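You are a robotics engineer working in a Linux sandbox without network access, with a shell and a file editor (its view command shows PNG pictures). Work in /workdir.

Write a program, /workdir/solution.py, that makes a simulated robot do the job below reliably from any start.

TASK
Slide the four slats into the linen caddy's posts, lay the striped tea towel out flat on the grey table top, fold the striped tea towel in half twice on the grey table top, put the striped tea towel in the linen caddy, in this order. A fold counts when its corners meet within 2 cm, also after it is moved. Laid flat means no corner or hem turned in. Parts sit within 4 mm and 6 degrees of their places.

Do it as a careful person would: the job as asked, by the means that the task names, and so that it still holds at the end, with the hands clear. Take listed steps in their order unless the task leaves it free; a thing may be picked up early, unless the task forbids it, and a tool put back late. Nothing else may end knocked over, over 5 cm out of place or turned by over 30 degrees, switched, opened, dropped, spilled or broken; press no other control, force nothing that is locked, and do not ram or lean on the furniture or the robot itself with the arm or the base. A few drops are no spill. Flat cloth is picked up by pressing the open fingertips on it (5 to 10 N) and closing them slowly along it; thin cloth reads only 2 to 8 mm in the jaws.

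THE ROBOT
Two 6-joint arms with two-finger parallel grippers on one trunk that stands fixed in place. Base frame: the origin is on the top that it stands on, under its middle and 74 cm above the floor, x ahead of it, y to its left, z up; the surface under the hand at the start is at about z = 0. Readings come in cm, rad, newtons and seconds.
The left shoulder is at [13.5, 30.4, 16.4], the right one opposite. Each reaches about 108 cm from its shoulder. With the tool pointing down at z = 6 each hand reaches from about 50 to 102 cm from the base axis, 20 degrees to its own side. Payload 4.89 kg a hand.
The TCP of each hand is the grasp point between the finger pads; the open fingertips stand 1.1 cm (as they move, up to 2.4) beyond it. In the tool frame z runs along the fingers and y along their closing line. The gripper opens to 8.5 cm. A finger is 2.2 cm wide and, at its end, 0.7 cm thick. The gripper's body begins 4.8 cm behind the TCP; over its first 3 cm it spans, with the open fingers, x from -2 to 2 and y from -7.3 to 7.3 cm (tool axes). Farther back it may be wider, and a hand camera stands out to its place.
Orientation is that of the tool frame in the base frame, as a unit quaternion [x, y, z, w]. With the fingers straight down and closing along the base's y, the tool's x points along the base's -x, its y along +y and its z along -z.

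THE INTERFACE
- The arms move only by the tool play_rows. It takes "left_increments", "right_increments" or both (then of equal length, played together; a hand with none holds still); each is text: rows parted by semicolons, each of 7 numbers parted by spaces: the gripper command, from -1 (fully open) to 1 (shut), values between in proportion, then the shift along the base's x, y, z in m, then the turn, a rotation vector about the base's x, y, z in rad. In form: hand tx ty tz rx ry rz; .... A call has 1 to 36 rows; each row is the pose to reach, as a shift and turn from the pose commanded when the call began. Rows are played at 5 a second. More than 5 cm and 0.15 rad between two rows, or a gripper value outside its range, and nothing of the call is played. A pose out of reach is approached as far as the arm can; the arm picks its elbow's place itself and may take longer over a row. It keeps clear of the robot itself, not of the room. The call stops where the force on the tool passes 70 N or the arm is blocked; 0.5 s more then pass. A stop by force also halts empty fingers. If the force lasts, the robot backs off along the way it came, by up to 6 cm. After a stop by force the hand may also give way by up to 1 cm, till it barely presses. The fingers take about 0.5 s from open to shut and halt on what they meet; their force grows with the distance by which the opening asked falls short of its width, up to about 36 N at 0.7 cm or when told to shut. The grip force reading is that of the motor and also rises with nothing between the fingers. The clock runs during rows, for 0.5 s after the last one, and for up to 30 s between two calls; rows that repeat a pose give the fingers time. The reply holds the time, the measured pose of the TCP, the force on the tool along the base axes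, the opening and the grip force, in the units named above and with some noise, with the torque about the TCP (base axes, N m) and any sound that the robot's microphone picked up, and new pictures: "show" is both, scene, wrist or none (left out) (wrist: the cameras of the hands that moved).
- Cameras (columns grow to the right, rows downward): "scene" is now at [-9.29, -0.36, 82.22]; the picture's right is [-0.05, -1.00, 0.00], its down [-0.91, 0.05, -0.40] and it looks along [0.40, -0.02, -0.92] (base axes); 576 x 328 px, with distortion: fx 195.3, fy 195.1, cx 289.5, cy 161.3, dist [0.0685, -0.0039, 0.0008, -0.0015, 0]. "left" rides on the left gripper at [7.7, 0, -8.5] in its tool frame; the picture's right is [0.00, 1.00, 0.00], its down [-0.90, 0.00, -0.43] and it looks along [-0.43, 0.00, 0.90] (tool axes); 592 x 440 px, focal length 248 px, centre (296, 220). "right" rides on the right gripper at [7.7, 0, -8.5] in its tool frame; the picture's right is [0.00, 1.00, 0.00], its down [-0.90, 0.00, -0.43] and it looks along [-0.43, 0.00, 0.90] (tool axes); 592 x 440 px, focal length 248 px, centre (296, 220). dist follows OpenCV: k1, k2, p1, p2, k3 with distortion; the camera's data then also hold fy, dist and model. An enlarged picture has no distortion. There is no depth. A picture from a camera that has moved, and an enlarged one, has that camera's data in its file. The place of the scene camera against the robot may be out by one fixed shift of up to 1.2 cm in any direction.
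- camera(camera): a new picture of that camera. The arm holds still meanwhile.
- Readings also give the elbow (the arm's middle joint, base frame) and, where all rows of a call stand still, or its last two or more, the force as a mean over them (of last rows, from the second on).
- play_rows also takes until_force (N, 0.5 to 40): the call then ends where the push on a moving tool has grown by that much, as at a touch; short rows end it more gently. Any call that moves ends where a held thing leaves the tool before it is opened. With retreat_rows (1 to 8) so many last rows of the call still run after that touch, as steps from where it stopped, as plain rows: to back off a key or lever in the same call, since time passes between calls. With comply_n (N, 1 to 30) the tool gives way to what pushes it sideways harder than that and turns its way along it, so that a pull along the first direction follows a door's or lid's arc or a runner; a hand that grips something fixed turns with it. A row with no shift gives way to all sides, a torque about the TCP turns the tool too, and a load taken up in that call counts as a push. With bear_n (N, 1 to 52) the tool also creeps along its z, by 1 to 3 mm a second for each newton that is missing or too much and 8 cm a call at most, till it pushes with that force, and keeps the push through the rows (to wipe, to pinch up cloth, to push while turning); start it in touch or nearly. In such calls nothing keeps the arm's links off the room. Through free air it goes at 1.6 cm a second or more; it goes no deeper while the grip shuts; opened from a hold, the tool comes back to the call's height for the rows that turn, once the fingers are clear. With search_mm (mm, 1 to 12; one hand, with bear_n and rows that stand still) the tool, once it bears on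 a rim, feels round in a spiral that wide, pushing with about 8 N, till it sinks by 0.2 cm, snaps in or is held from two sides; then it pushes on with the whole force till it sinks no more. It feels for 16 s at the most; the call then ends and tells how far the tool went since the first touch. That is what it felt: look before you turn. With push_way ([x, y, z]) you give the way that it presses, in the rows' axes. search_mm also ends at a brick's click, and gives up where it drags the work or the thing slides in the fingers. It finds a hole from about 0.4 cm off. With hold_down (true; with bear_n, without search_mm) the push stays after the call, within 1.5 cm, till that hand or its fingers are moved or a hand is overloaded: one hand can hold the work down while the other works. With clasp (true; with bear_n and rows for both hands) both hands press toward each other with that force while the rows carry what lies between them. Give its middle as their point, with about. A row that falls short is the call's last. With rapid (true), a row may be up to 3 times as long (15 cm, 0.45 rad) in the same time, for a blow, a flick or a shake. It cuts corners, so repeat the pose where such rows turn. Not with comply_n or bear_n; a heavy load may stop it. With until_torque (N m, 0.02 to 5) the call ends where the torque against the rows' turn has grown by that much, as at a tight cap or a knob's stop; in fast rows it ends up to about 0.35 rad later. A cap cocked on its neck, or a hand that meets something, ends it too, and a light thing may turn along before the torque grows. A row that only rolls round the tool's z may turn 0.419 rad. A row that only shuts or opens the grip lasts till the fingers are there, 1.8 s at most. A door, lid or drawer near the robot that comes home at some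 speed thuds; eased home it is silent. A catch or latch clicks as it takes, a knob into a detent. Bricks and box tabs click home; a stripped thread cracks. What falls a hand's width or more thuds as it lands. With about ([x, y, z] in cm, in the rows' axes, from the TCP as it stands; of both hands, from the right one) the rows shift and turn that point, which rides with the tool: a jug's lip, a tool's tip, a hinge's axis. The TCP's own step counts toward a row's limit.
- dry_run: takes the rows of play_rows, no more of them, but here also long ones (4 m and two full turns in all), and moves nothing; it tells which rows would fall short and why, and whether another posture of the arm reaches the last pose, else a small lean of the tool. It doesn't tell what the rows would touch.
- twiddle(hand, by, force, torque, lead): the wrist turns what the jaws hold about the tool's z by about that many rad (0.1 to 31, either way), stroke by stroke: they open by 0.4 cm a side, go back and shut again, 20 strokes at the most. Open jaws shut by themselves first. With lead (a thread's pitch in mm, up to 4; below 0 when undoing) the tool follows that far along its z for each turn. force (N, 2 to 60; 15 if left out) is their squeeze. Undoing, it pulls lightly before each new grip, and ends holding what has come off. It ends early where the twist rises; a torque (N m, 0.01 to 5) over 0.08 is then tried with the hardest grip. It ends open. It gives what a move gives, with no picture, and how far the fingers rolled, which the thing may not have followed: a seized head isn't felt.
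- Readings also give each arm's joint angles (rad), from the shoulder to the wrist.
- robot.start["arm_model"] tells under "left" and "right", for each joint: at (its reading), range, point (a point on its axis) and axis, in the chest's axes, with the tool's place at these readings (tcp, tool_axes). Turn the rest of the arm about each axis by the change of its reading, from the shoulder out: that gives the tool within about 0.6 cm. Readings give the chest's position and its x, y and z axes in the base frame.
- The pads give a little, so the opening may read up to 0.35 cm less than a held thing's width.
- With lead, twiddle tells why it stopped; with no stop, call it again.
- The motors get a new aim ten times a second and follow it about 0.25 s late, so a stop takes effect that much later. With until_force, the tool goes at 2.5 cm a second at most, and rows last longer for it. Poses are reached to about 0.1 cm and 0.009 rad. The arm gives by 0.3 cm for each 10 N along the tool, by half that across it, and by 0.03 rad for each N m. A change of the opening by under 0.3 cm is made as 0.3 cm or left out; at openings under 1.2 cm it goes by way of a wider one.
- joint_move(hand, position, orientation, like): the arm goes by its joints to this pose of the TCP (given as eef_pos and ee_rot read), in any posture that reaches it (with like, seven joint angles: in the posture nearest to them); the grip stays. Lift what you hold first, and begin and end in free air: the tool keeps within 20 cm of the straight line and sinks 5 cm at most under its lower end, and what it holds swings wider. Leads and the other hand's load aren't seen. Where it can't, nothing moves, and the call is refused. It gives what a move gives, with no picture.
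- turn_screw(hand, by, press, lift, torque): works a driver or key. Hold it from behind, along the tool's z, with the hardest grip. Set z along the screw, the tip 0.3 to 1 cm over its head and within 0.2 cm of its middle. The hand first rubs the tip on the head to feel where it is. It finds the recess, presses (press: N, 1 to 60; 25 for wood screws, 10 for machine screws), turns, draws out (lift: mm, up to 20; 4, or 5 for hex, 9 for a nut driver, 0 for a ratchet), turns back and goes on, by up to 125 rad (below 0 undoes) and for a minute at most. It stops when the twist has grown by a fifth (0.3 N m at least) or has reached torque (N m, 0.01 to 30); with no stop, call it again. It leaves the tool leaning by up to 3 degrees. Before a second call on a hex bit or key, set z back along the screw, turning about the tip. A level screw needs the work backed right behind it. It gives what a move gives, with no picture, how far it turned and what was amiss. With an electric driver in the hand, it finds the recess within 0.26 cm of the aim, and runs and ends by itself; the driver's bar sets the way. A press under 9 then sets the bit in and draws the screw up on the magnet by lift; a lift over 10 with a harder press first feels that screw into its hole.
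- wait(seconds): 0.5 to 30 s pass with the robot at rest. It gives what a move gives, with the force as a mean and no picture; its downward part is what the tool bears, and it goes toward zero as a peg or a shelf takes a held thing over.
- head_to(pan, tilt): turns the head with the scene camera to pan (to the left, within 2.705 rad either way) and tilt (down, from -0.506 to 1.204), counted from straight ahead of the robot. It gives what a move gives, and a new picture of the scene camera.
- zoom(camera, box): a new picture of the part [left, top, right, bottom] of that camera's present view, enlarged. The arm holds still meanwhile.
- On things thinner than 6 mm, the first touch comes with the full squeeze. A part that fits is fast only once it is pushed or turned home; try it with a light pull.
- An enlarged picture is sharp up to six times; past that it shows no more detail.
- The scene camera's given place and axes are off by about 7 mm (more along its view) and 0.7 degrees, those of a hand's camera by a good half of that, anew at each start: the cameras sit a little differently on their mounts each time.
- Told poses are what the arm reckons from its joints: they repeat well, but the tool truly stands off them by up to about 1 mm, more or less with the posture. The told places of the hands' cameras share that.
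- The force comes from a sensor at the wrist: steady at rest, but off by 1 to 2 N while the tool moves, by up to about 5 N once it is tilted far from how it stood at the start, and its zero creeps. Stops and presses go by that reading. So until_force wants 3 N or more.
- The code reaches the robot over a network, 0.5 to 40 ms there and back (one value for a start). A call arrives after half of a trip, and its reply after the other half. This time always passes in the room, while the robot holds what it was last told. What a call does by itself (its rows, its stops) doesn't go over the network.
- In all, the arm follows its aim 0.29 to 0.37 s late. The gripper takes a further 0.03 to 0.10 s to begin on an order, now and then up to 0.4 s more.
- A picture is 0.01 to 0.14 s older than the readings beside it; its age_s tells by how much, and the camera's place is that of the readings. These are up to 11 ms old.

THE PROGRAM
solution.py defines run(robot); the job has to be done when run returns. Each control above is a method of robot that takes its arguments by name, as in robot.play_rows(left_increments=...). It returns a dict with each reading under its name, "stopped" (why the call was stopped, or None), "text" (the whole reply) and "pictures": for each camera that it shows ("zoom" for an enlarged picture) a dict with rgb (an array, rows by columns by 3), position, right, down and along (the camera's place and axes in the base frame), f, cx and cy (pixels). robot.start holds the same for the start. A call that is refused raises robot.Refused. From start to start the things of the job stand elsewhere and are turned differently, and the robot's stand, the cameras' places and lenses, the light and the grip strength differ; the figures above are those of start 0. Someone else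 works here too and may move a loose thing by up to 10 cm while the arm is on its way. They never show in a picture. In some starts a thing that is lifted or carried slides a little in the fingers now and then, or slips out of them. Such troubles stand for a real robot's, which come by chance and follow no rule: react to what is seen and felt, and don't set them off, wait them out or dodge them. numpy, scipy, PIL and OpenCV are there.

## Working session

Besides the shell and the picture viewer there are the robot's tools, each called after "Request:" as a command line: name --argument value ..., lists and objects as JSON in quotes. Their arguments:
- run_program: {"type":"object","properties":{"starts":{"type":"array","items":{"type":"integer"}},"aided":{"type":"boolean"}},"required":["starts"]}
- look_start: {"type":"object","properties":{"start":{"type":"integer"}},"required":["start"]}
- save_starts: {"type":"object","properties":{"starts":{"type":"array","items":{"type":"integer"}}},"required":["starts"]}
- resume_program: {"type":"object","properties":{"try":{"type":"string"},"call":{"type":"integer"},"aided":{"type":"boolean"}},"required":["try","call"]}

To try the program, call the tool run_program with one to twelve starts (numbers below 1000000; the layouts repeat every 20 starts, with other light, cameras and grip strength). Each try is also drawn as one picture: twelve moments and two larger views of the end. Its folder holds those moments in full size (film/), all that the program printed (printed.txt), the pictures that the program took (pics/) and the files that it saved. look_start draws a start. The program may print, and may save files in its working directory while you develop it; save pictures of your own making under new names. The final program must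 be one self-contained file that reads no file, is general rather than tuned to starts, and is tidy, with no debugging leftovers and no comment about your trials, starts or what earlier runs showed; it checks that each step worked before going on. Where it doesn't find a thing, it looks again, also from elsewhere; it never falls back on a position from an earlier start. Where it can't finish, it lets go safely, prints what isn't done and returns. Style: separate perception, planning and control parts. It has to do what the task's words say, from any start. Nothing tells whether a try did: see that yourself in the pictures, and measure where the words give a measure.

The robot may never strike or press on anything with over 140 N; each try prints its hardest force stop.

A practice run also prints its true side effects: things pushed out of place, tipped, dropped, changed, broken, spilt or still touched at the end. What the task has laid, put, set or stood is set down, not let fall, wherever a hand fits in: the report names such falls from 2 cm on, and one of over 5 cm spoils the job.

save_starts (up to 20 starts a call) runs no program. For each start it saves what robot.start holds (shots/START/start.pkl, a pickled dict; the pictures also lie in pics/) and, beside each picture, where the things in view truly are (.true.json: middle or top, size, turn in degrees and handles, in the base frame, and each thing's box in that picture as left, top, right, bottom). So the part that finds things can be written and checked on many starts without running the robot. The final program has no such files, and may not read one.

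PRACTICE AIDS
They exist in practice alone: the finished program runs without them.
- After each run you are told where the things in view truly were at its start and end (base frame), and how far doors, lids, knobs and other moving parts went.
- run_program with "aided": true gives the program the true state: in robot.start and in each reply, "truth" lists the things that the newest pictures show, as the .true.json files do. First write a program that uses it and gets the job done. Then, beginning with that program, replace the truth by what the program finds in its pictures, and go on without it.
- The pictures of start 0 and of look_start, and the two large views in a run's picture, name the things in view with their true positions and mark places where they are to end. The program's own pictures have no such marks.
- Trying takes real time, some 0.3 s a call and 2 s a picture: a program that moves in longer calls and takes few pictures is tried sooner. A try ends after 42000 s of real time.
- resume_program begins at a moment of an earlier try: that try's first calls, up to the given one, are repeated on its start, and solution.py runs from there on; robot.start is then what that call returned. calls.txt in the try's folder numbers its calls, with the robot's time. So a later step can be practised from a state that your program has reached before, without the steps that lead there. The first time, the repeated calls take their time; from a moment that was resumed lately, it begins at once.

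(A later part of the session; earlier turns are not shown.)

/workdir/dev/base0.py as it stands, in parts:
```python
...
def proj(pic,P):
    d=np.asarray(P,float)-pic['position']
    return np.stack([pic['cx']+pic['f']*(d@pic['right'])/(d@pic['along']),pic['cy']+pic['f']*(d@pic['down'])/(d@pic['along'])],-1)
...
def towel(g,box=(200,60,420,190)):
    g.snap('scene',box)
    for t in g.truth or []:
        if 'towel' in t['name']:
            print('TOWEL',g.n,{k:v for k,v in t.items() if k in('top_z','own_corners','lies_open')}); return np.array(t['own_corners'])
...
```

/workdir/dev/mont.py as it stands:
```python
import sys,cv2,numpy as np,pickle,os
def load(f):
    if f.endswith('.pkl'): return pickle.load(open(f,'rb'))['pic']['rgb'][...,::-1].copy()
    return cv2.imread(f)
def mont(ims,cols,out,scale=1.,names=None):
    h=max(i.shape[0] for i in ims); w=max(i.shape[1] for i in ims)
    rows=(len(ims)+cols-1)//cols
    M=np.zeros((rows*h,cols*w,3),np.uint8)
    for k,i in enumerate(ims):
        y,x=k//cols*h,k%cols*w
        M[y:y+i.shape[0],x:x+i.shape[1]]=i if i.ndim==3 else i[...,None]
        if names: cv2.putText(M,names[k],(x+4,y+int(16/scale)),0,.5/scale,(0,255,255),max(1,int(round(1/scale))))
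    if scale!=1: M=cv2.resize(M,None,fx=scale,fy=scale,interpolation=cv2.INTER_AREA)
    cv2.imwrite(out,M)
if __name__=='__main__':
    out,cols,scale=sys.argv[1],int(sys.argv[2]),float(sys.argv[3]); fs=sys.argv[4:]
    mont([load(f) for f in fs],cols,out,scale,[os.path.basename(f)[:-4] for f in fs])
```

View /workdir/v/a.png

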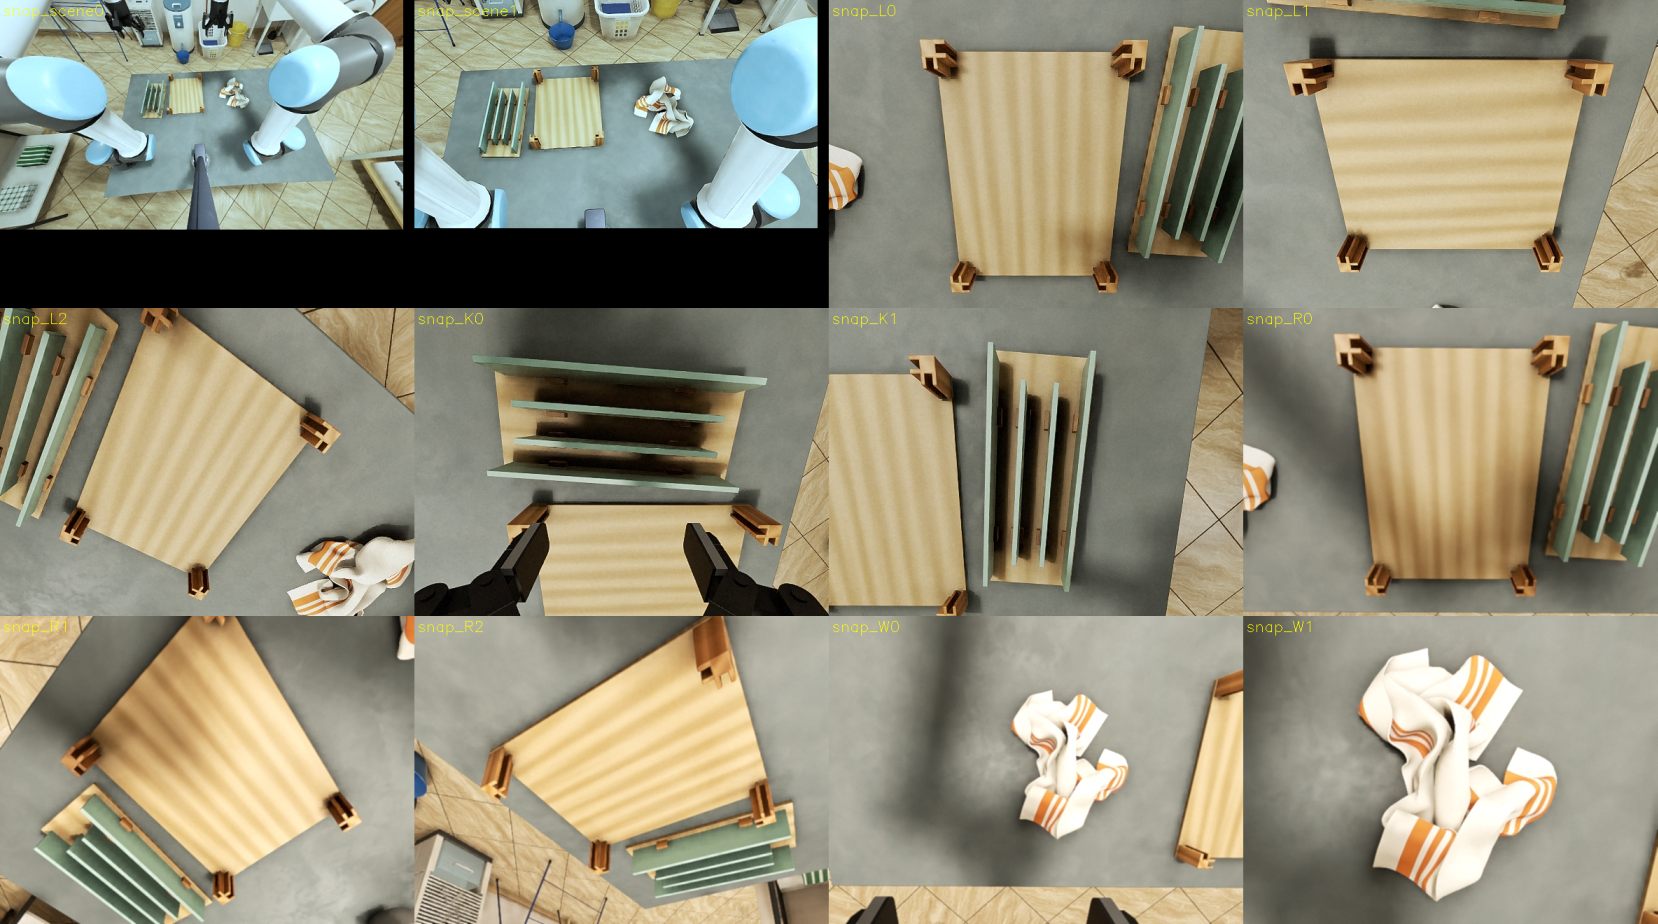

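```bash
mkdir -p /workdir/src && cd /workdir && cat > src/00_head.py <<'EOF'
"""Build the linen caddy, then spread, fold and stow the tea towel.

Lengths are in cm and angles in rad, in the robot's base frame, unless a name says otherwise.
The file has five parts: geometry, perception, planning, control and the job itself.
"""
import itertools
from dataclasses import dataclass, replace

import cv2
import numpy as np
from scipy import ndimage
from scipy.optimize import least_squares
from scipy.spatial.transform import Rotation

LEFT, RIGHT = "left", "right"
HANDS = (LEFT, RIGHT)
UP = np.array([0.0, 0.0, 1.0])

# The gripper and its camera, in the tool frame.
FULL_OPENING = 8.5
FINGERTIP = 2.45
CAMERA_PLACE = np.array([7.7, 0.0, -8.5])
CAMERA_AXES = np.array([[0.0, 1.0, 0.0], [-0.9028, 0.0, -0.43], [-0.43, 0.0, 0.9028]])
CLEAR_SIGHT = np.array([-0.15, 0.0, 0.9887])

# The caddy (x along its long side) and its slats.
CADDY_HALF = np.array([14.75, 11.75])
CADDY_FLOOR = 0.8
POST_TOP = 6.4
POST_PLACE = np.array([13.85, 10.85])
POST_HALF = 0.8
SLOT_HALF = 0.4
SLOT_DEPTH = 1.1
LONG_SLAT, SHORT_SLAT = 25.9, 19.9
SLAT_HEIGHT = 5.0
SLAT_THICKNESS = 0.6
SLAT_TOP = CADDY_FLOOR + SLAT_HEIGHT
EDGE_RADIUS = 0.12

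# The towel; its stripes run along the long hems.
TOWEL_LONG, TOWEL_SHORT = 45.0, 30.0
EOF
cat > src/10_geometry.py <<'EOF'


# ======================================================================================
# Geometry
# ======================================================================================

def unit(vector):
    vector = np.asarray(vector, float)
    return vector / np.maximum(np.linalg.norm(vector, axis=-1, keepdims=True), 1e-9)


def distance(a, b):
    return float(np.linalg.norm(np.subtract(a, b)))


def heading(vector):
    return float(np.arctan2(vector[1], vector[0]))


def direction(angle):
    return np.array([np.cos(angle), np.sin(angle)])


def left_of(vector):
    return np.array([-vector[1], vector[0]])


def at_height(xy, z=0.0):
    return np.array([xy[0], xy[1], z], float)


def wrap(angle, period=2 * np.pi):
    return (angle + period / 2) % period - period / 2


def spin(angle):
    return Rotation.from_rotvec(angle * UP)


def block(middle, half, top):
    """The eight corners of an upright block that stands on the table."""
    signs = itertools.product((-1, 1), (-1, 1), (0, 1))
    return np.array([[middle[0] + a * half[0], middle[1] + b * half[1], c * top] for a, b, c in signs])


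@dataclass(frozen=True)
class Pose:
    place: np.ndarray
    turn: Rotation

    @property
    def yaw(self):
        return heading(self.turn.apply([1.0, 0.0, 0.0]))

    def outward(self, points):
        """From this frame to the base frame."""
        return self.turn.apply(points) + self.place

    def inward(self, points):
        """From the base frame to this frame."""
        return self.turn.inv().apply(np.asarray(points) - self.place)

    def shifted(self, shift):
        return Pose(self.place + shift, self.turn)

    def nudged(self, change):
        """Moved by a shift and a rotation vector, both in its own axes."""
        return Pose(self.outward(change[:3]), self.turn * Rotation.from_rotvec(change[3:]))

    def inverse(self):
        return Pose(self.inward(np.zeros(3)), self.turn.inv())

    def __mul__(self, other):
        return Pose(self.outward(other.place), self.turn * other.turn)


@dataclass(frozen=True)
class Grid:
    """A map of the table from above: rows run along x and columns along y."""
    low: tuple
    high: tuple
    cell: float

    @property
    def shape(self):
        return tuple(int(round((b - a) / self.cell)) for a, b in zip(self.low, self.high))

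    def places(self, cells):
        return np.add(self.low, np.asarray(cells, float) * self.cell)

    def cells(self, places):
        return (np.asarray(places, float)[..., :2] - self.low) / self.cell

    def points(self, z):
        flat = self.places(np.moveaxis(np.indices(self.shape), 0, -1))
        return np.dstack([flat, np.full(self.shape, z)])

    def sample(self, image, places):
        cells = np.moveaxis(self.cells(places), -1, 0)
        return ndimage.map_coordinates(image.astype(np.float32), cells, order=1)
EOF
cat > src/20_view.py <<'EOF'


# ======================================================================================
# Perception: pictures
# ======================================================================================

@dataclass(frozen=True)
class View:
    """A picture without distortion; the camera's x is its right, y its down, z its view."""
    rgb: np.ndarray
    camera: Pose
    focal: float
    centre: np.ndarray

    @staticmethod
    def of(picture):
        axes = np.array([picture["right"], picture["down"], picture["along"]], float)
        camera = Pose(np.array(picture["position"], float), Rotation.from_matrix(axes.T))
        centre = np.array([picture["cx"], picture["cy"]], float) - 0.5
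        return View(np.asarray(picture["rgb"]), camera, float(picture["f"]), centre)

    @property
    def size(self):
        return np.array(self.rgb.shape[1::-1])

    def remounted(self, correction):
        return replace(self, camera=self.camera.nudged(correction))

    def pixels(self, points):
        points = np.asarray(points, float)
        local = self.camera.inward(points.reshape(-1, 3)).reshape(points.shape)
        return self.centre + self.focal * local[..., :2] / np.maximum(local[..., 2:], 0.1)

    def shows(self, pixels, margin=0):
        return np.all((pixels >= margin) & (pixels <= self.size - 1 - margin), axis=-1)

    def colours(self, pixels):
        return cv2.remap(self.rgb.astype(np.float32), pixels.astype(np.float32), None,
                         cv2.INTER_LINEAR, borderMode=cv2.BORDER_REPLICATE)

    def from_above(self, grid, z):
        """The picture laid on a level plane, and the cells that it covers."""
        pixels = self.pixels(grid.points(z))
        return self.colours(pixels), self.shows(pixels)


def tones(rgb):
    """Lightness, warmth (red over blue) and greenness, on a logarithmic scale."""
    red, green, blue = np.moveaxis(np.log(rgb + 12.0), -1, 0)
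    return np.stack([(red + green + blue) / 3, red - blue, green - (0.7 * red + 0.3 * blue)], -1)


def tones_against_table(rgb, seen):
    """Tones of a map, counted from those of the table, which is its commonest greyish colour."""
    tone = tones(cv2.GaussianBlur(rgb, (0, 0), 0.7))
    samples = tone[seen]
    counts, bins = np.histogram(samples[:, 1], np.arange(-0.5, 0.3, 0.02))
    warmth = bins[np.argmax(ndimage.uniform_filter1d(counts, 3))] + 0.01
    table = samples[np.abs(samples[:, 1] - warmth) < 0.06]
    return tone - np.median(table if len(table) else samples, axis=0)
EOF
cat > src/30_rigid.py <<'EOF'


# ======================================================================================
# Perception: the caddy and the slats
# ======================================================================================

def caddy_blocks():
    """The caddy as blocks (low corner, high corner): its floor, and four slotted posts."""
    blocks = [[[*-CADDY_HALF, 0.0], [*CADDY_HALF, CADDY_FLOOR]]]
    inner, deep = -POST_HALF, -POST_HALF - SLOT_DEPTH
    post = np.array([[[inner, inner], [POST_HALF, POST_HALF]],
                     [[deep, SLOT_HALF], [inner, POST_HALF]], [[deep, inner], [inner, -SLOT_HALF]],
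                     [[SLOT_HALF, deep], [POST_HALF, inner]], [[inner, deep], [-SLOT_HALF, inner]]])
    for signs in itertools.product((-1, 1), repeat=2):
        for low, high in np.sort((post + POST_PLACE) * signs, axis=1):
            blocks.append([[*low, CADDY_FLOOR], [*high, POST_TOP]])
    return np.array(blocks)


@dataclass(frozen=True)
class Body:
    """A rigid thing that is made of blocks."""
    blocks: np.ndarray
    pose: Pose

    def at(self, pose):
        return Body(self.blocks, pose)

    def corners(self):
        low, high = self.blocks[:, 0].min(0), self.blocks[:, 1].max(0)
        return self.pose.outward(list(itertools.product(*zip(low, high))))

    def crosses(self, starts, ends):
        """Which of these stretches pass through the body."""
        starts = self.pose.inward(starts)[:, None]
        ways = self.pose.inward(ends).reshape(-1, 1, 3) - starts
        ways = np.where(np.abs(ways) < 1e-9, 1e-9, ways)
        a, b = (self.blocks[:, 0] - starts) / ways, (self.blocks[:, 1] - starts) / ways
        enter, leave = np.minimum(a, b).max(-1), np.maximum(a, b).min(-1)
        return np.any((enter < leave) & (leave > 0) & (enter < 1), axis=1)


def caddy_body(pose):
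    return Body(caddy_blocks(), pose)


def slat_body(length, pose):
    """A slat; its frame lies at the middle of its top edge, with x along it."""
    half = np.array([length, SLAT_THICKNESS]) / 2
    return Body(np.array([[[*-half, -SLAT_HEIGHT], [*half, 0.0]]]), pose)


def slat_length(slat):
    return float(2 * slat.blocks[0, 1, 0])


def outline(body, eye, others=()):
    """Points on the outline that the eye sees, with its tangents and normals, in the body's frame."""
    local_eye = body.pose.inward(eye)
    points, tangents, normals = [], [], []
    for (low, high), axis, a, b in itertools.product(body.blocks, range(3), (-1, 1), (-1, 1)):
        tangent, first, second = np.roll(np.eye(3), -axis, axis=0)
        faces = a * first + b * second
        middle = (low + high) / 2 + faces * ((high - low) / 2 - EDGE_RADIUS)
        sight = local_eye - middle
        if (a * first @ sight > 0) == (b * second @ sight > 0):
            continue
        normal = unit(np.cross(tangent, sight))
        normal *= np.sign(normal @ faces)
        reach = max((high - low)[axis] / 2 - 0.22, 0.0)
        count = int(np.ceil(6 * np.sqrt(reach))) + 1
        for along in np.linspace(-reach, reach, count):
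            points.append(middle + along * tangent + EDGE_RADIUS * normal)
            tangents.append(tangent)
            normals.append(normal)
    points, tangents, normals = np.array(points), np.array(tangents), np.array(normals)
    beside = body.pose.outward(points + 0.12 * normals)
    behind = beside + 0.5 * unit(beside - eye)
    free = behind[:, 2] > 0.05
    for thing in (body, *others):
        free &= ~thing.crosses(behind, eye)
    return points[free], tangents[free], normals[free]


@dataclass(frozen=True)
class EdgeMatches:
    """Points of a body's outline, and where a picture shows the edge that belongs to each."""
    view: View
    points: np.ndarray
    tangents: np.ndarray
    pixels: np.ndarray
    across: np.ndarray
    expected: int

    def errors(self, pose, correction=None):
        view = self.view if correction is None else self.view.remounted(correction)
        return np.sum((view.pixels(pose.outward(self.points)) - self.pixels) * self.across, axis=1)

    def agreement(self, pose, within=1.3):
        return float(np.sum(np.abs(self.errors(pose)) < within)) / max(self.expected, 12)


def match_edges(view, body, reach, others=()):
    """Look for the colour step within so many pixels of each point of the outline."""
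    points, tangents, normals = outline(body, view.camera.place, others)
    pixels = view.pixels(body.pose.outward(points))
    along = unit(view.pixels(body.pose.outward(points + 0.1 * tangents)) - pixels)
    across = along[:, ::-1] * [1, -1]
    outside = view.pixels(body.pose.outward(points + 0.1 * normals)) - pixels
    across *= np.sign(np.sum(across * outside, axis=1, keepdims=True))
    steps = np.arange(-reach - 2, reach + 2.1, 0.5)
    line = pixels[:, None] + steps[:, None] * across[:, None]
    profile = np.mean([view.colours(line + k * along[:, None]) for k in (-1.5, 0, 1.5)], axis=0)
    slope = ndimage.gaussian_filter1d(tones(profile), 1.5, axis=1, order=1) * [1.0, 1.5, 4.0]
    strength = np.linalg.norm(slope, axis=2)
    inner = strength[:, 1:-1]
    peaks = np.where((inner > strength[:, :-2]) & (inner >= strength[:, 2:]), inner, 0.0)
    scores = peaks * np.exp(-0.5 * (steps[1:-1] / reach) ** 2) * (np.abs(steps[1:-1]) <= reach)
    rows, best = np.arange(len(points)), np.argmax(scores, axis=1) + 1
    before, top, after = (strength[rows, best + k] for k in (-1, 0, 1))
    offsets = steps[best] + 0.25 * (after - before) / np.maximum(2 * top - before - after, 1e-6)
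    shown = view.shows(pixels, reach + 3)
    found = shown & (scores.max(axis=1) > 0.012)
    pixels = pixels + offsets[:, None] * across
    return EdgeMatches(view, points[found], tangents[found], pixels[found], across[found], int(shown.sum()))


ON_TABLE = np.array([3.0, 3.0, 1e-4, 1e-5, 1e-5, 0.3])
ANY_WAY = np.array([3.0, 3.0, 1.0, 0.03, 0.03, 0.3])


def fit_body(view, body, freedom, others=(), reaches=(7, 4, 2)):
    """Move a body, as far as its six freedoms suggest, until its outline lies on the picture's edges."""
    first = body.pose
    change = np.zeros(6)
    for reach in reaches:
        matches = match_edges(view, body, reach, others)

        def errors(guess):
            return np.r_[matches.errors(first.nudged(guess * freedom)), 0.5 * guess]

        if len(matches.points) >= 12:
            change = least_squares(errors, change, loss="cauchy", f_scale=reach / 4).x
        body = body.at(first.nudged(change * freedom))
    return body, matches


def calibrate(sightings, caddy):
    """The correction of a hand camera's mount that makes its views of the caddy agree."""
    spread = np.array([0.4, 0.4, 0.4, 0.007, 0.007, 0.007])

    def placed(guess):
        return caddy.pose.nudged([guess[6], guess[7], 0.0, 0.0, 0.0, guess[8] * 0.05])

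    def errors(guess):
        seen = [m.errors(placed(guess), guess[:6] * spread) + guess[9] for m in sightings]
        return np.concatenate([*seen, 0.5 * guess[:6]])

    guess = least_squares(errors, np.zeros(10), loss="soft_l1").x
    guess = least_squares(errors, guess, loss="cauchy", f_scale=0.6).x
    return guess[:6] * spread, caddy.at(placed(guess)), float(np.median(np.abs(errors(guess))))


def oblong(half, angle, cell, size):
    """A mask of a turned rectangle in the middle of a square of cells."""
    offsets = (np.moveaxis(np.indices((size, size)), 0, -1) - size // 2) * cell
    along = direction(angle)
    return (np.abs(offsets @ along) < half[0]) & (np.abs(offsets @ left_of(along)) < half[1])


def spot_caddy(view):
    """Find the caddy roughly, as a wooden rectangle with table all round it."""
    grid = Grid((0.0, -60.0), (90.0, 70.0), 0.5)
    rgb, seen = view.from_above(grid, CADDY_FLOOR)
    wood = np.clip((tones_against_table(rgb, seen)[..., 1] - 0.15) / 0.2, 0, 1)
    wood = np.where(seen, wood, 0.3).astype(np.float32)
    best_score, best = 0.55, None
    for angle in np.radians(np.arange(-90, 90, 1.5)):
        inside, whole = (oblong(CADDY_HALF + rim, angle, grid.cell, 91) for rim in (0.0, 1.7))
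        band = inside & ~oblong(CADDY_HALF - 2.0, angle, grid.cell, 91)
        around = whole & ~inside
        pattern = 0.5 * (inside / inside.sum() + band / band.sum()) - around / around.sum()
        scores = cv2.filter2D(wood, -1, pattern.astype(np.float32))
        cell = np.unravel_index(np.argmax(scores), scores.shape)
        if scores[cell] > best_score:
            best_score, best = scores[cell], Pose(at_height(grid.places(cell)), spin(angle))
    return best and caddy_body(best)
EOF
cat > dev/lib.py <<'EOF'
import glob,pickle,json,sys,time,os
for _f in sorted(glob.glob('/workdir/src/*.py')): exec(compile(open(_f).read(),_f,'exec'),globals())
from mont import mont
np.set_printoptions(precision=3,suppress=True,linewidth=170)
def snap(run,name): return View.of(pickle.load(open(f'/workdir/runs/{run}/snap_{name}.pkl','rb'))['pic'])
def truth0(s): return json.load(open(f'/workdir/shots/{s%20}/pics/000_scene.true.json'))['things']
def drawm(m,pose,s=2):
    im=cv2.resize(m.view.rgb[...,::-1],None,fx=s,fy=s,interpolation=cv2.INTER_CUBIC); e=m.errors(pose)
    for p,q,x in zip(m.view.pixels(pose.outward(m.points)),m.pixels,e):
        cv2.circle(im,tuple(np.round((p+.5)*s-.5).astype(int).tolist()),1,(255,0,0) if abs(x)<1 else (0,0,255),-1)
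    return im
EOF
cat > dev/t1.py <<'EOF'
from lib import *
ims=[]
for s in (0,2,3,4,5,7,9,13):
    run=f'009_start{s}'; T=truth0(s)[0]; t=time.time()
    c=spot_caddy(snap(run,'scene1')); print(s,'true',T['centre'][:2],T['yaw']-90,'scene',c.pose.place[:2],np.degrees(c.pose.yaw).round(1),round(time.time()-t,2))
    for names in (('L0','L1','L2'),('R0','R1','R2')):
        ms=[];ag=[];t=time.time()
        for n in names:
            v=snap(run,n); c=spot_caddy(v); b,m=fit_body(v,c,ANY_WAY,reaches=(9,5,3,2)); ms.append(m); ag.append((round(m.agreement(b.pose),2),round(float(np.median(abs(m.errors(b.pose)))),2)))
            if s==5 and n in('L0','R2'): ims.append(drawm(m,b.pose))
        cor,cd,err=calibrate(ms,c)
        print('   ',ag,cor[:3],np.degrees(cor[3:]),cd.pose.place[:2],np.degrees(cd.pose.yaw).round(2),round(err,2),round(time.time()-t,1))
mont(ims,2,'/workdir/v/a.png',.75)
EOF
cd dev && python3 t1.py
```

```text
0 true [49.2, 16.6] 7.0 scene [50.5 16.5] 9.0 0.44
    [(0.81, 0.49), (0.71, 0.5), (0.77, 0.54)] [-0.109 -0.206  0.624] [ 0.371 -0.096 -0.08 ] [49.238 16.644] 6.94 0.55 1.5
    [(0.84, 0.42), (0.72, 0.53), (0.8, 0.37)] [-0.145 -0.198 -0.049] [-0.054  0.162 -0.423] [49.089 16.6  ] 7.63 0.51 1.5
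2 true [46.8, 7.6] 0.0 scene [44.5  5.5] 0.0 0.56
    [(0.78, 0.49), (0.73, 0.48), (0.71, 0.58)] [ 0.25  -0.219  0.125] [-0.052  0.225  0.134] [46.87   7.556] 0.33 0.52 2.0
    [(0.81, 0.49), (0.68, 0.45), (0.72, 0.52)] [-0.091  0.123  0.076] [ 0.266  0.052 -0.053] [46.909  7.665] 0.59 0.61 1.6
3 true [46.7, 8.1] -1.0 scene [47.5  7.5] -1.5 0.37
    [(0.66, 0.67), (0.55, 0.67), (0.71, 0.48)] [ 0.055 -0.666  0.734] [-0.308 -0.64   1.631] [46.942  8.099] -3.12 0.98 1.5
    [(0.67, 0.73), (0.68, 0.54), (0.62, 0.56)] [-0.25   0.581  0.223] [ 0.939  1.267 -0.67 ] [46.871  8.001] -0.6 0.91 1.5
4 true [54.1, 16.8] 3.0 scene [53.5 17. ] 3.0 0.37
    [(0.65, 0.53), (0.71, 0.67), (0.74, 0.47)] [0.348 0.025 0.895] [-0.12  -0.635  0.817] [54.181 16.856] 1.71 0.85 1.6
    [(0.79, 0.45), (0.76, 0.47), (0.75, 0.41)] [-0.247  0.304  0.543] [ 0.937 -0.103  0.141] [54.139 16.909] 2.66 0.56 2.1
5 true [45.5, 7.5] 0.0 scene [45.5  8.5] -1.5 0.36Traceback (most recent call last):
  File "/workdir/dev/t1.py", line 9, in <module>
    v=snap(run,n); c=spot_caddy(v); b,m=fit_body(v,c,ANY_WAY,reaches=(9,5,3,2)); ms.append(m); ag.append((round(m.agreement(b.pose),2),round(float(np.median(abs(m.errors(b.pose)))),2)))
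                                        ~~~~~~~~^^^^^^^^^^^^^^^^^^^^^^^^^^^^^^^
  File "/workdir/src/30_rigid.py", line 134, in fit_body
    first = body.pose
            ^^^^^^^^^
AttributeError: 'NoneType' object has no attribute 'pose'
```

View /workdir/v/a.png

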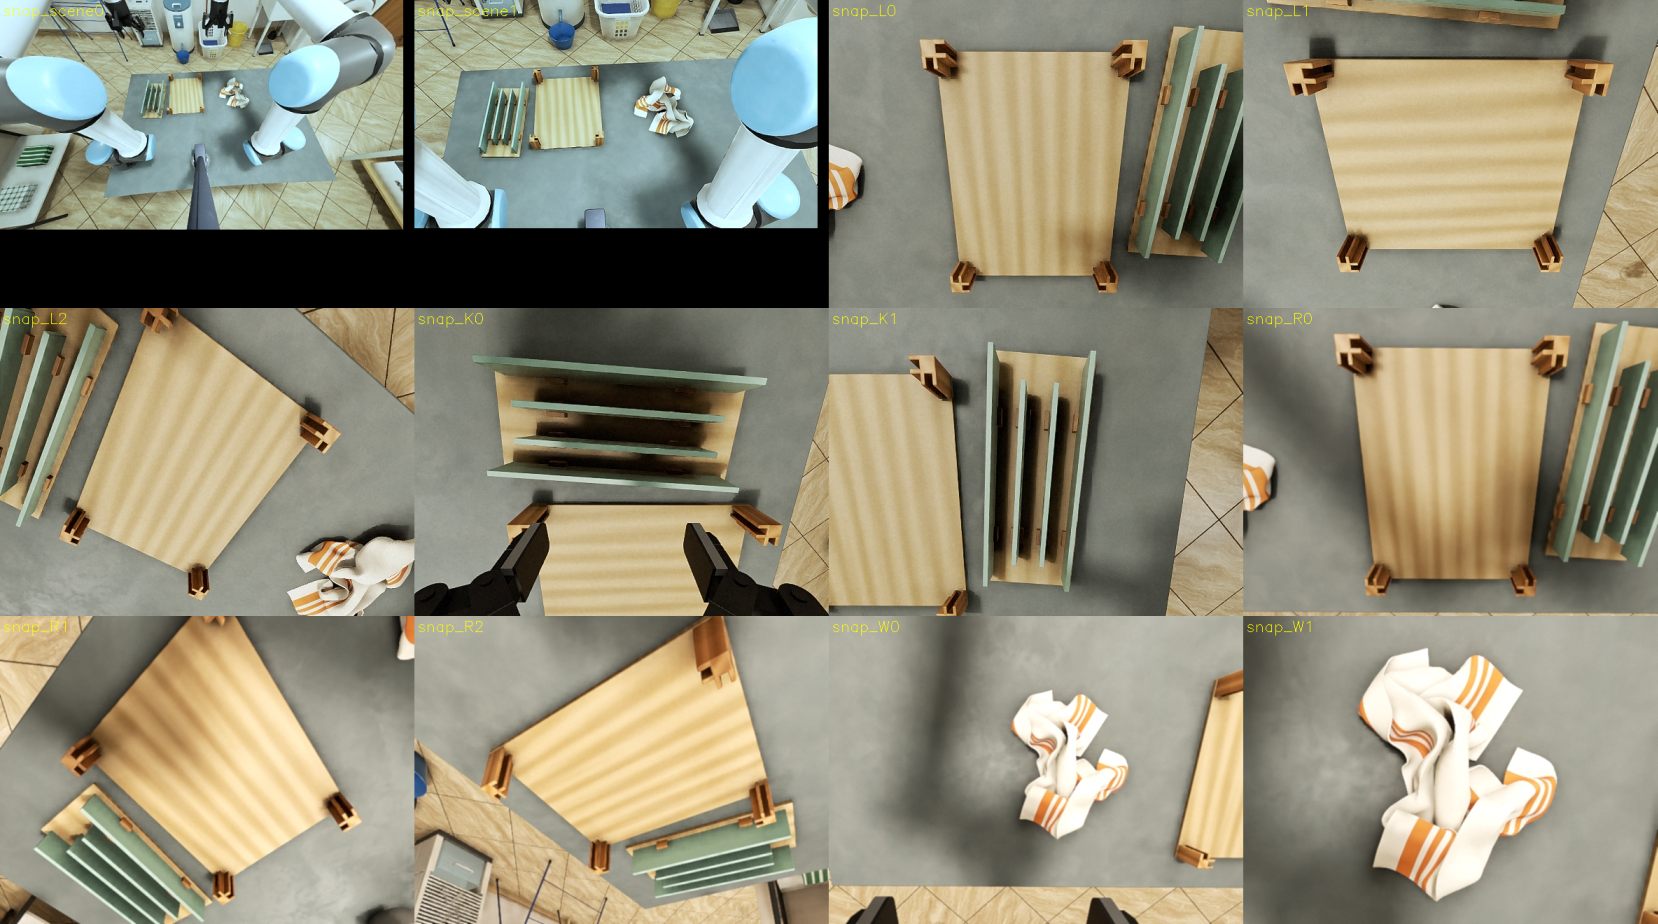

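```bash
cd /workdir/dev && cat > t2.py <<'EOF'
from lib import *
ims=[]
for s,n in((3,'L0'),(3,'L1')):
    v=snap(f'009_start{s}',n); c=spot_caddy(v); b,m=fit_body(v,c,ANY_WAY,reaches=(9,5,3,2)); ims.append(drawm(m,b.pose,3))
    print(b.pose.place,b.pose.turn.as_rotvec())
    for k in itertools.product((-1,1),repeat=2):
        u,w=(v.pixels(b.pose.outward([*(POST_PLACE*k),4]))*3).astype(int); u=max(u,160);w=max(w,160); ims.append(ims[-1-(len(ims)-1)%5][w-160:w+160,u-160:u+160])
mont([i for k,i in enumerate(ims) if k%5],4,'/workdir/v/a.png',1)
for s in (0,2,3,4,5,7,9,13):
  o=[]
  for n in('scene1','L0','L1','L2','R0','R1','R2'):
    d=pickle.load(open(f'/workdir/runs/009_start{s}/snap_{n}.pkl','rb')); t=tones(d['pic']['rgb'].astype(np.float32))[...,1]
    o.append((d['pic']['age_s'],*np.percentile(t,[15,85]).round(2).tolist()))
  print(s,np.array(o).round(2).tolist())
v=snap('002_start0','006'); g=Grid((33.5,22.5),(38,27),.008); im,_=v.from_above(g,6.4)
M=cv2.getRotationMatrix2D((281,281),-7,1); im=cv2.warpAffine(im,M,im.shape[1::-1])
cv2.imwrite('/workdir/v/b.png',im[...,::-1])
EOF
python3 t2.py
```

```text
[46.988  8.123  0.694] [ 0.002  0.027 -0.021]
[47.056  7.843 -0.054] [-0.008  0.071 -0.055]
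0 [[0.04, -0.11, 0.35], [0.05, -0.06, 0.38], [0.03, -0.06, 0.37], [0.04, -0.06, 0.39], [0.06, -0.04, 0.46], [0.06, -0.04, 0.44], [0.03, -0.04, 0.41]]
2 [[0.04, -0.05, 0.36], [0.05, -0.01, 0.41], [0.04, -0.02, 0.41], [0.04, -0.01, 0.42], [0.04, -0.02, 0.5], [0.04, -0.02, 0.47], [0.03, -0.02, 0.43]]
3 [[0.04, -0.07, 0.4], [0.02, -0.04, 0.48], [0.04, -0.04, 0.5], [0.04, -0.03, 0.45], [0.04, -0.03, 0.5], [0.03, -0.03, 0.47], [0.03, -0.03, 0.49]]
4 [[0.02, -0.05, 0.36], [0.03, 0.06, 0.5], [0.04, 0.05, 0.46], [0.04, 0.05, 0.47], [0.02, 0.03, 0.56], [0.02, 0.03, 0.53], [0.04, 0.03, 0.5]]
5 [[0.04, -0.2, 0.16], [0.02, 0.06, 0.43], [0.05, 0.06, 0.4], [0.03, 0.06, 0.43], [0.03, 0.08, 0.58], [0.04, 0.07, 0.54], [0.03, 0.08, 0.48]]
7 [[0.05, -0.03, 0.38], [0.02, 0.05, 0.45], [0.03, 0.04, 0.42], [0.04, 0.04, 0.42], [0.04, 0.05, 0.59], [0.03, 0.04, 0.54], [0.03, 0.05, 0.5]]
9 [[0.02, -0.09, 0.38], [0.03, -0.03, 0.49], [0.02, -0.03, 0.48], [0.05, -0.03, 0.46], [0.03, -0.09, 0.46], [0.05, -0.09, 0.43], [0.04, -0.09, 0.44]]
13 [[0.03, -0.07, 0.37], [0.03, 0.0, 0.44], [0.03, 0.0, 0.41], [0.05, 0.0, 0.44], [0.02, -0.01, 0.54], [0.05, -0.01, 0.5], [0.04, -0.01, 0.47]][ WARN:0@2.660] global loadsave.cpp:1063 imwrite_ Unsupported depth image for selected encoder is fallbacked to CV_8U.
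```

View /workdir/v/a.png

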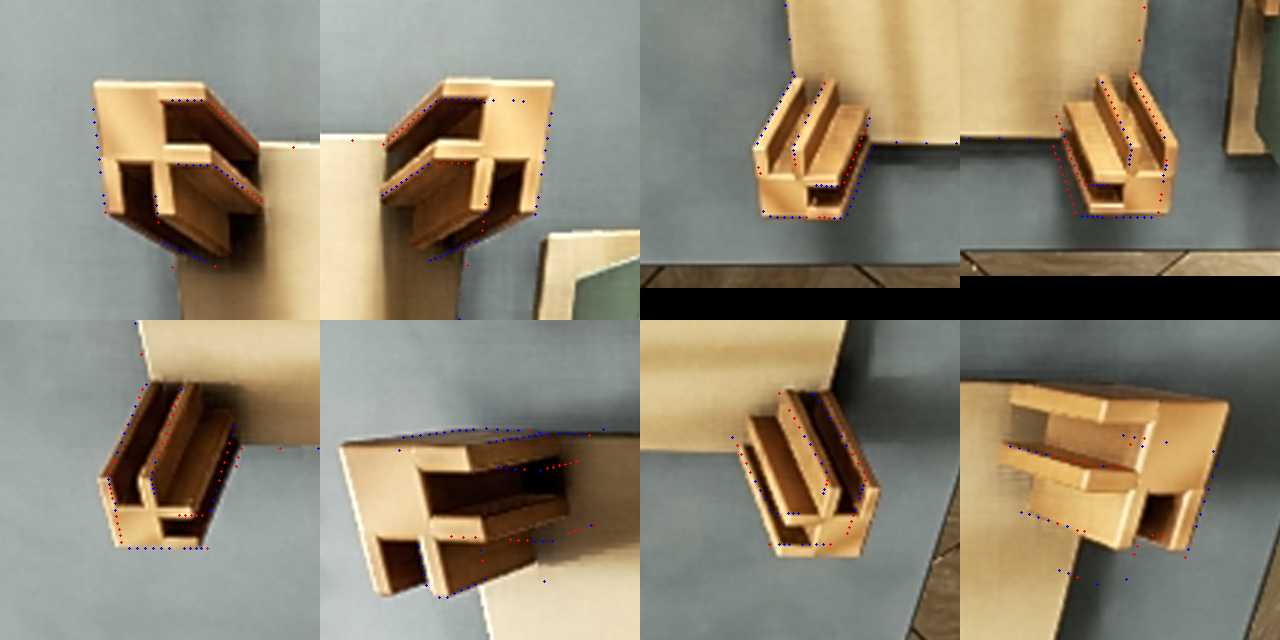

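View /workdir/v/b.png

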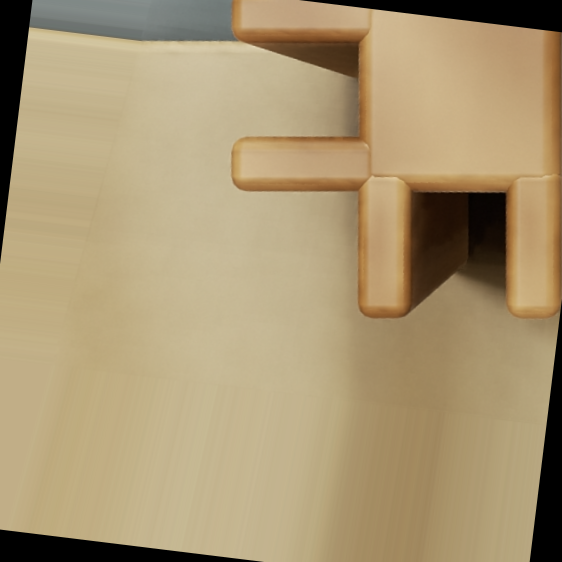

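```bash
cd /workdir && python3 - <<'EOF'
import re
s=open('src/00_head.py').read()
s=s.replace("POST_HALF = 0.8","POST_HALF = 0.78").replace("SLOT_HALF = 0.4","SLOT_HALF = 0.38").replace("SLOT_DEPTH = 1.1","SLOT_DEPTH = 1.0")
open('src/00_head.py','w').write(s)
s=open('src/20_view.py').read()
s=s.replace('''    counts, bins = np.histogram(samples[:, 1], np.arange(-0.5, 0.3, 0.02))
''','''    coolest = np.percentile(samples[:, 1], 5)
    counts, bins = np.histogram(samples[:, 1], coolest + np.arange(-0.04, 0.22, 0.02))
''')
s=s.replace('''def tones(rgb):''','''LIGHTNESS, WARMTH, GREENNESS = range(3)


def tones(rgb):''').replace("samples[:, 1]","samples[:, WARMTH]")
open('src/20_view.py','w').write(s)
s=open('src/30_rigid.py').read()
s=s.replace('''    """A rigid thing that is made of blocks."""
    blocks: np.ndarray
    pose: Pose
''','''    """A rigid thing that is made of blocks, with the tone that tells it from its background."""
    blocks: np.ndarray
    pose: Pose
    tone: int
''').replace("return Body(self.blocks, pose)","return replace(self, pose=pose)").replace("Body(caddy_blocks(), pose)","Body(caddy_blocks(), pose, WARMTH)").replace("0.0]]]), pose)","0.0]]]), pose, GREENNESS)")
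s=s.replace('''def outline(body, eye, others=()):
    """Points on the outline that the eye sees, with its tangents and normals, in the body's frame."""''','''def outline(body, eye, others, clear):
    """Points of the outline, with tangents and normals, that have so much clear space behind them."""''')
s=s.replace('''    behind = beside + 0.5 * unit(beside - eye)
    free = behind[:, 2] > 0.05
    for thing in (body, *others):
        free &= ~thing.crosses(behind, eye)
''','''    onward = unit(beside - eye)
    free = beside[:, 2] > 0.3
    for thing in (body, *others):
        free &= ~thing.crosses(beside + onward * (clear if thing.tone == body.tone else 0.0), eye)
''')
a=s.index('def match_edges'); b=s.index('ON_TABLE =')
s=s[:a]+'''def match_edges(view, body, reach, others=(), by_tone=False):
    """Look within so many pixels of the outline for the end of the body's tone, or for any edge."""
    points, tangents, normals = outline(body, view.camera.place, others, 20.0 if by_tone else 0.5)
    pixels = view.pixels(body.pose.outward(points))
    along = unit(view.pixels(body.pose.outward(points + 0.1 * tangents)) - pixels)
    across = along[:, ::-1] * [1, -1]
    outside = view.pixels(body.pose.outward(points + 0.1 * normals)) - pixels
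    across *= np.sign(np.sum(across * outside, axis=1, keepdims=True))
    steps = np.arange(-reach - 2, reach + 2.1, 0.5)
    line = pixels[:, None] + steps[:, None] * across[:, None]
    profile = np.mean([view.colours(line + k * along[:, None]) for k in (-1.5, 0, 1.5)], axis=0)
    if by_tone:
        tone = tones(profile)[..., body.tone] / TONE_STEP[body.tone]
        tone = np.minimum(tone, tone.min(axis=1, keepdims=True) + 1.0)
        strength = -ndimage.gaussian_filter1d(tone, 2.0, axis=1, order=1) / 0.04
    else:
        strength = np.linalg.norm(ndimage.gaussian_filter1d(profile, 1.2, axis=1, order=1), axis=2) / 2.5
    inner = strength[:, 1:-1]
    peaks = np.where((inner > strength[:, :-2]) & (inner >= strength[:, 2:]), inner, 0.0)
    scores = peaks * np.exp(-0.5 * (steps[1:-1] / reach) ** 2) * (np.abs(steps[1:-1]) <= reach)
    rows, best = np.arange(len(points)), np.argmax(scores, axis=1) + 1
    before, top, after = (strength[rows, best + k] for k in (-1, 0, 1))
    offsets = steps[best] + 0.25 * (after - before) / np.maximum(2 * top - before - after, 1e-6)
    shown = view.shows(pixels, reach + 3)
    found = shown & (scores.max(axis=1) > 1.0)
    pixels = pixels + offsets[:, None] * across
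    return EdgeMatches(view, points[found], tangents[found], pixels[found], across[found], int(shown.sum()))


'''+s[b:]
s=s.replace("def caddy_blocks():","TONE_STEP = {WARMTH: 0.35, GREENNESS: 0.08}\n\n\ndef caddy_blocks():")
s=s.replace("ANY_WAY = np.array([3.0, 3.0, 1.0, 0.03, 0.03, 0.3])","ANY_WAY = np.array([3.0, 3.0, 0.5, 0.005, 0.005, 0.3])")
s=s.replace("others=(), reaches=(7, 4, 2)):","others=(), reach=12):").replace('''    for reach in reaches:
        matches = match_edges(view, body, reach, others)
''','''    for reach, by_tone in ((reach, True), (5, True), (2.5, False), (2, False)):
        matches = match_edges(view, body, reach, others, by_tone)
''').replace("seen)[..., 1] - 0.15","seen)[..., WARMTH] - 0.1")
open('src/30_rigid.py','w').write(s)
EOF
cd dev; sed -i 's/,reaches=(9,5,3,2)//' t1.py t2.py; python3 t1.py; python3 t2.py >/dev/null 2>&1
```

```text
0 true [49.2, 16.6] 7.0 scene [50.  16.5] 9.0 0.68
    [(0.92, 0.42), (0.83, 0.45), (0.87, 0.4)] [ 0.06  -0.198  0.55 ] [ 0.337 -0.491  0.331] [49.218 16.637] 6.38 0.45 2.6
    [(0.91, 0.43), (0.83, 0.48), (0.9, 0.26)] [-0.136 -0.292 -0.147] [-0.222  0.112 -0.295] [49.079 16.6  ] 7.48 0.41 2.6Traceback (most recent call last):
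  File "/workdir/dev/t1.py", line 5, in <module>
    c=spot_caddy(snap(run,'scene1')); print(s,'true',T['centre'][:2],T['yaw']-90,'scene',c.pose.place[:2],np.degrees(c.pose.yaw).round(1),round(time.time()-t,2))
                                                                                         ^^^^^^
AttributeError: 'NoneType' object has no attribute 'pose'
```

View /workdir/v/a.png

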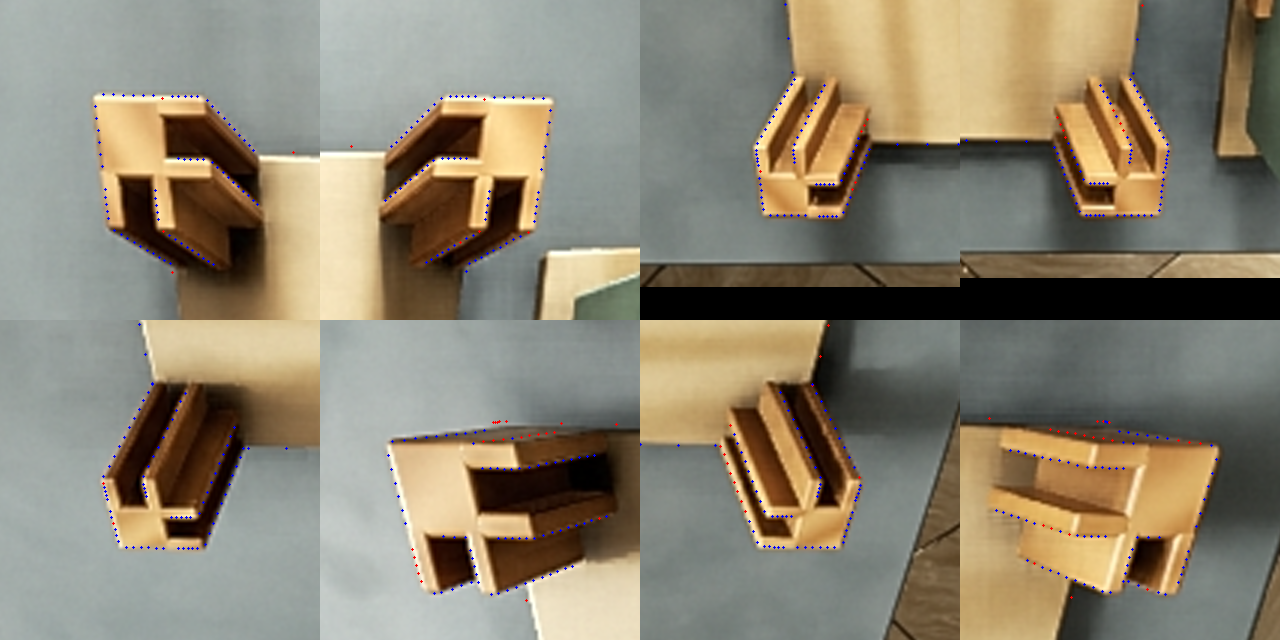

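```bash
cd /workdir && python3 - <<'EOF'
s=open('src/20_view.py').read()
s=s.replace('''    coolest = np.percentile(samples[:, WARMTH], 5)
''','').replace("coolest + np.arange(-0.04, 0.22, 0.02)","np.arange(-0.4, 0.25, 0.02)")
open('src/20_view.py','w').write(s)
EOF
cd dev && cat > t3.py <<'EOF'
import lib
from lib import *
D=[]
for s in (0,2,3,4,5,7,9,13):
    for n in('L0','L1','L2','R0','R1','R2'):
        v=snap(f'009_start{s}',n); c=spot_caddy(v)
        if c is None: print('none',s,n); continue
        b,m=fit_body(v,c,ANY_WAY); D.append([s,n,v,b])
def setg(g):
    lib.CADDY_HALF=np.array(g[0:2]); lib.POST_PLACE=np.array([g[2],g[2]-3]); lib.POST_HALF=g[3]; lib.SLOT_HALF=g[4]; lib.SLOT_DEPTH=g[5]; lib.POST_TOP=g[6]; lib.EDGE_RADIUS=g[7]
g=np.array([14.75,11.75,13.85,.78,.38,1.0,6.4,.12])
from scipy.spatial import cKDTree
for it in range(3):
    H=np.zeros((8,8)); B=np.zeros(8); E=[]
    for d in D:
        setg(g); v=d[2]; b=caddy_body(d[3].pose); m=match_edges(v,b,2.5); e=m.errors(b.pose); J=[]
        for k in range(8):
            h=g.copy(); h[k]+=.002; setg(h); P=outline(caddy_body(b.pose),v.camera.place,(),.5)[0]
            dd,i=cKDTree(P).query(m.points); Q=np.where((dd<.01)[:,None],P[i],m.points)
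            J.append((replace(m,points=Q).errors(b.pose)-e)/.002)
        for k in range(6): J.append((m.errors(b.pose.nudged(np.eye(6)[k]*1e-4))-e)/1e-4)
        J=np.array(J).T; w=1/(1+(e/.7)**2); A=J.T@(J*w[:,None]); r=J.T@(w*e)
        K=np.linalg.solve(A[8:,8:],np.c_[A[8:,:8],r[8:]]); H+=A[:8,:8]-A[:8,8:]@K[:,:8]; B+=r[:8]-A[:8,8:]@K[:,8]; d.append(K); E.append(np.median(abs(e)))
    st=-np.linalg.solve(H,B); g=g+st
    for d in D: K=d.pop(); d[3]=d[3].at(d[3].pose.nudged(-(K[:,8]+K[:,:8]@st)))
    print(np.mean(E),g, 'mean z',np.mean([d[3].pose.place[2] for d in D]))
EOF
python3 t3.py
```

```text
0.418229699990964 [14.737 11.723 13.922  0.776  0.369  0.99   6.415  0.063] mean z 0.05007292403853528
0.250022775338343 [14.739 11.728 13.951  0.777  0.366  0.982  6.403  0.039] mean z -0.029815454997783625
0.2080732927036787 [14.746 11.734 13.961  0.779  0.364  0.979  6.402  0.031] mean z -0.062423408773633116
```

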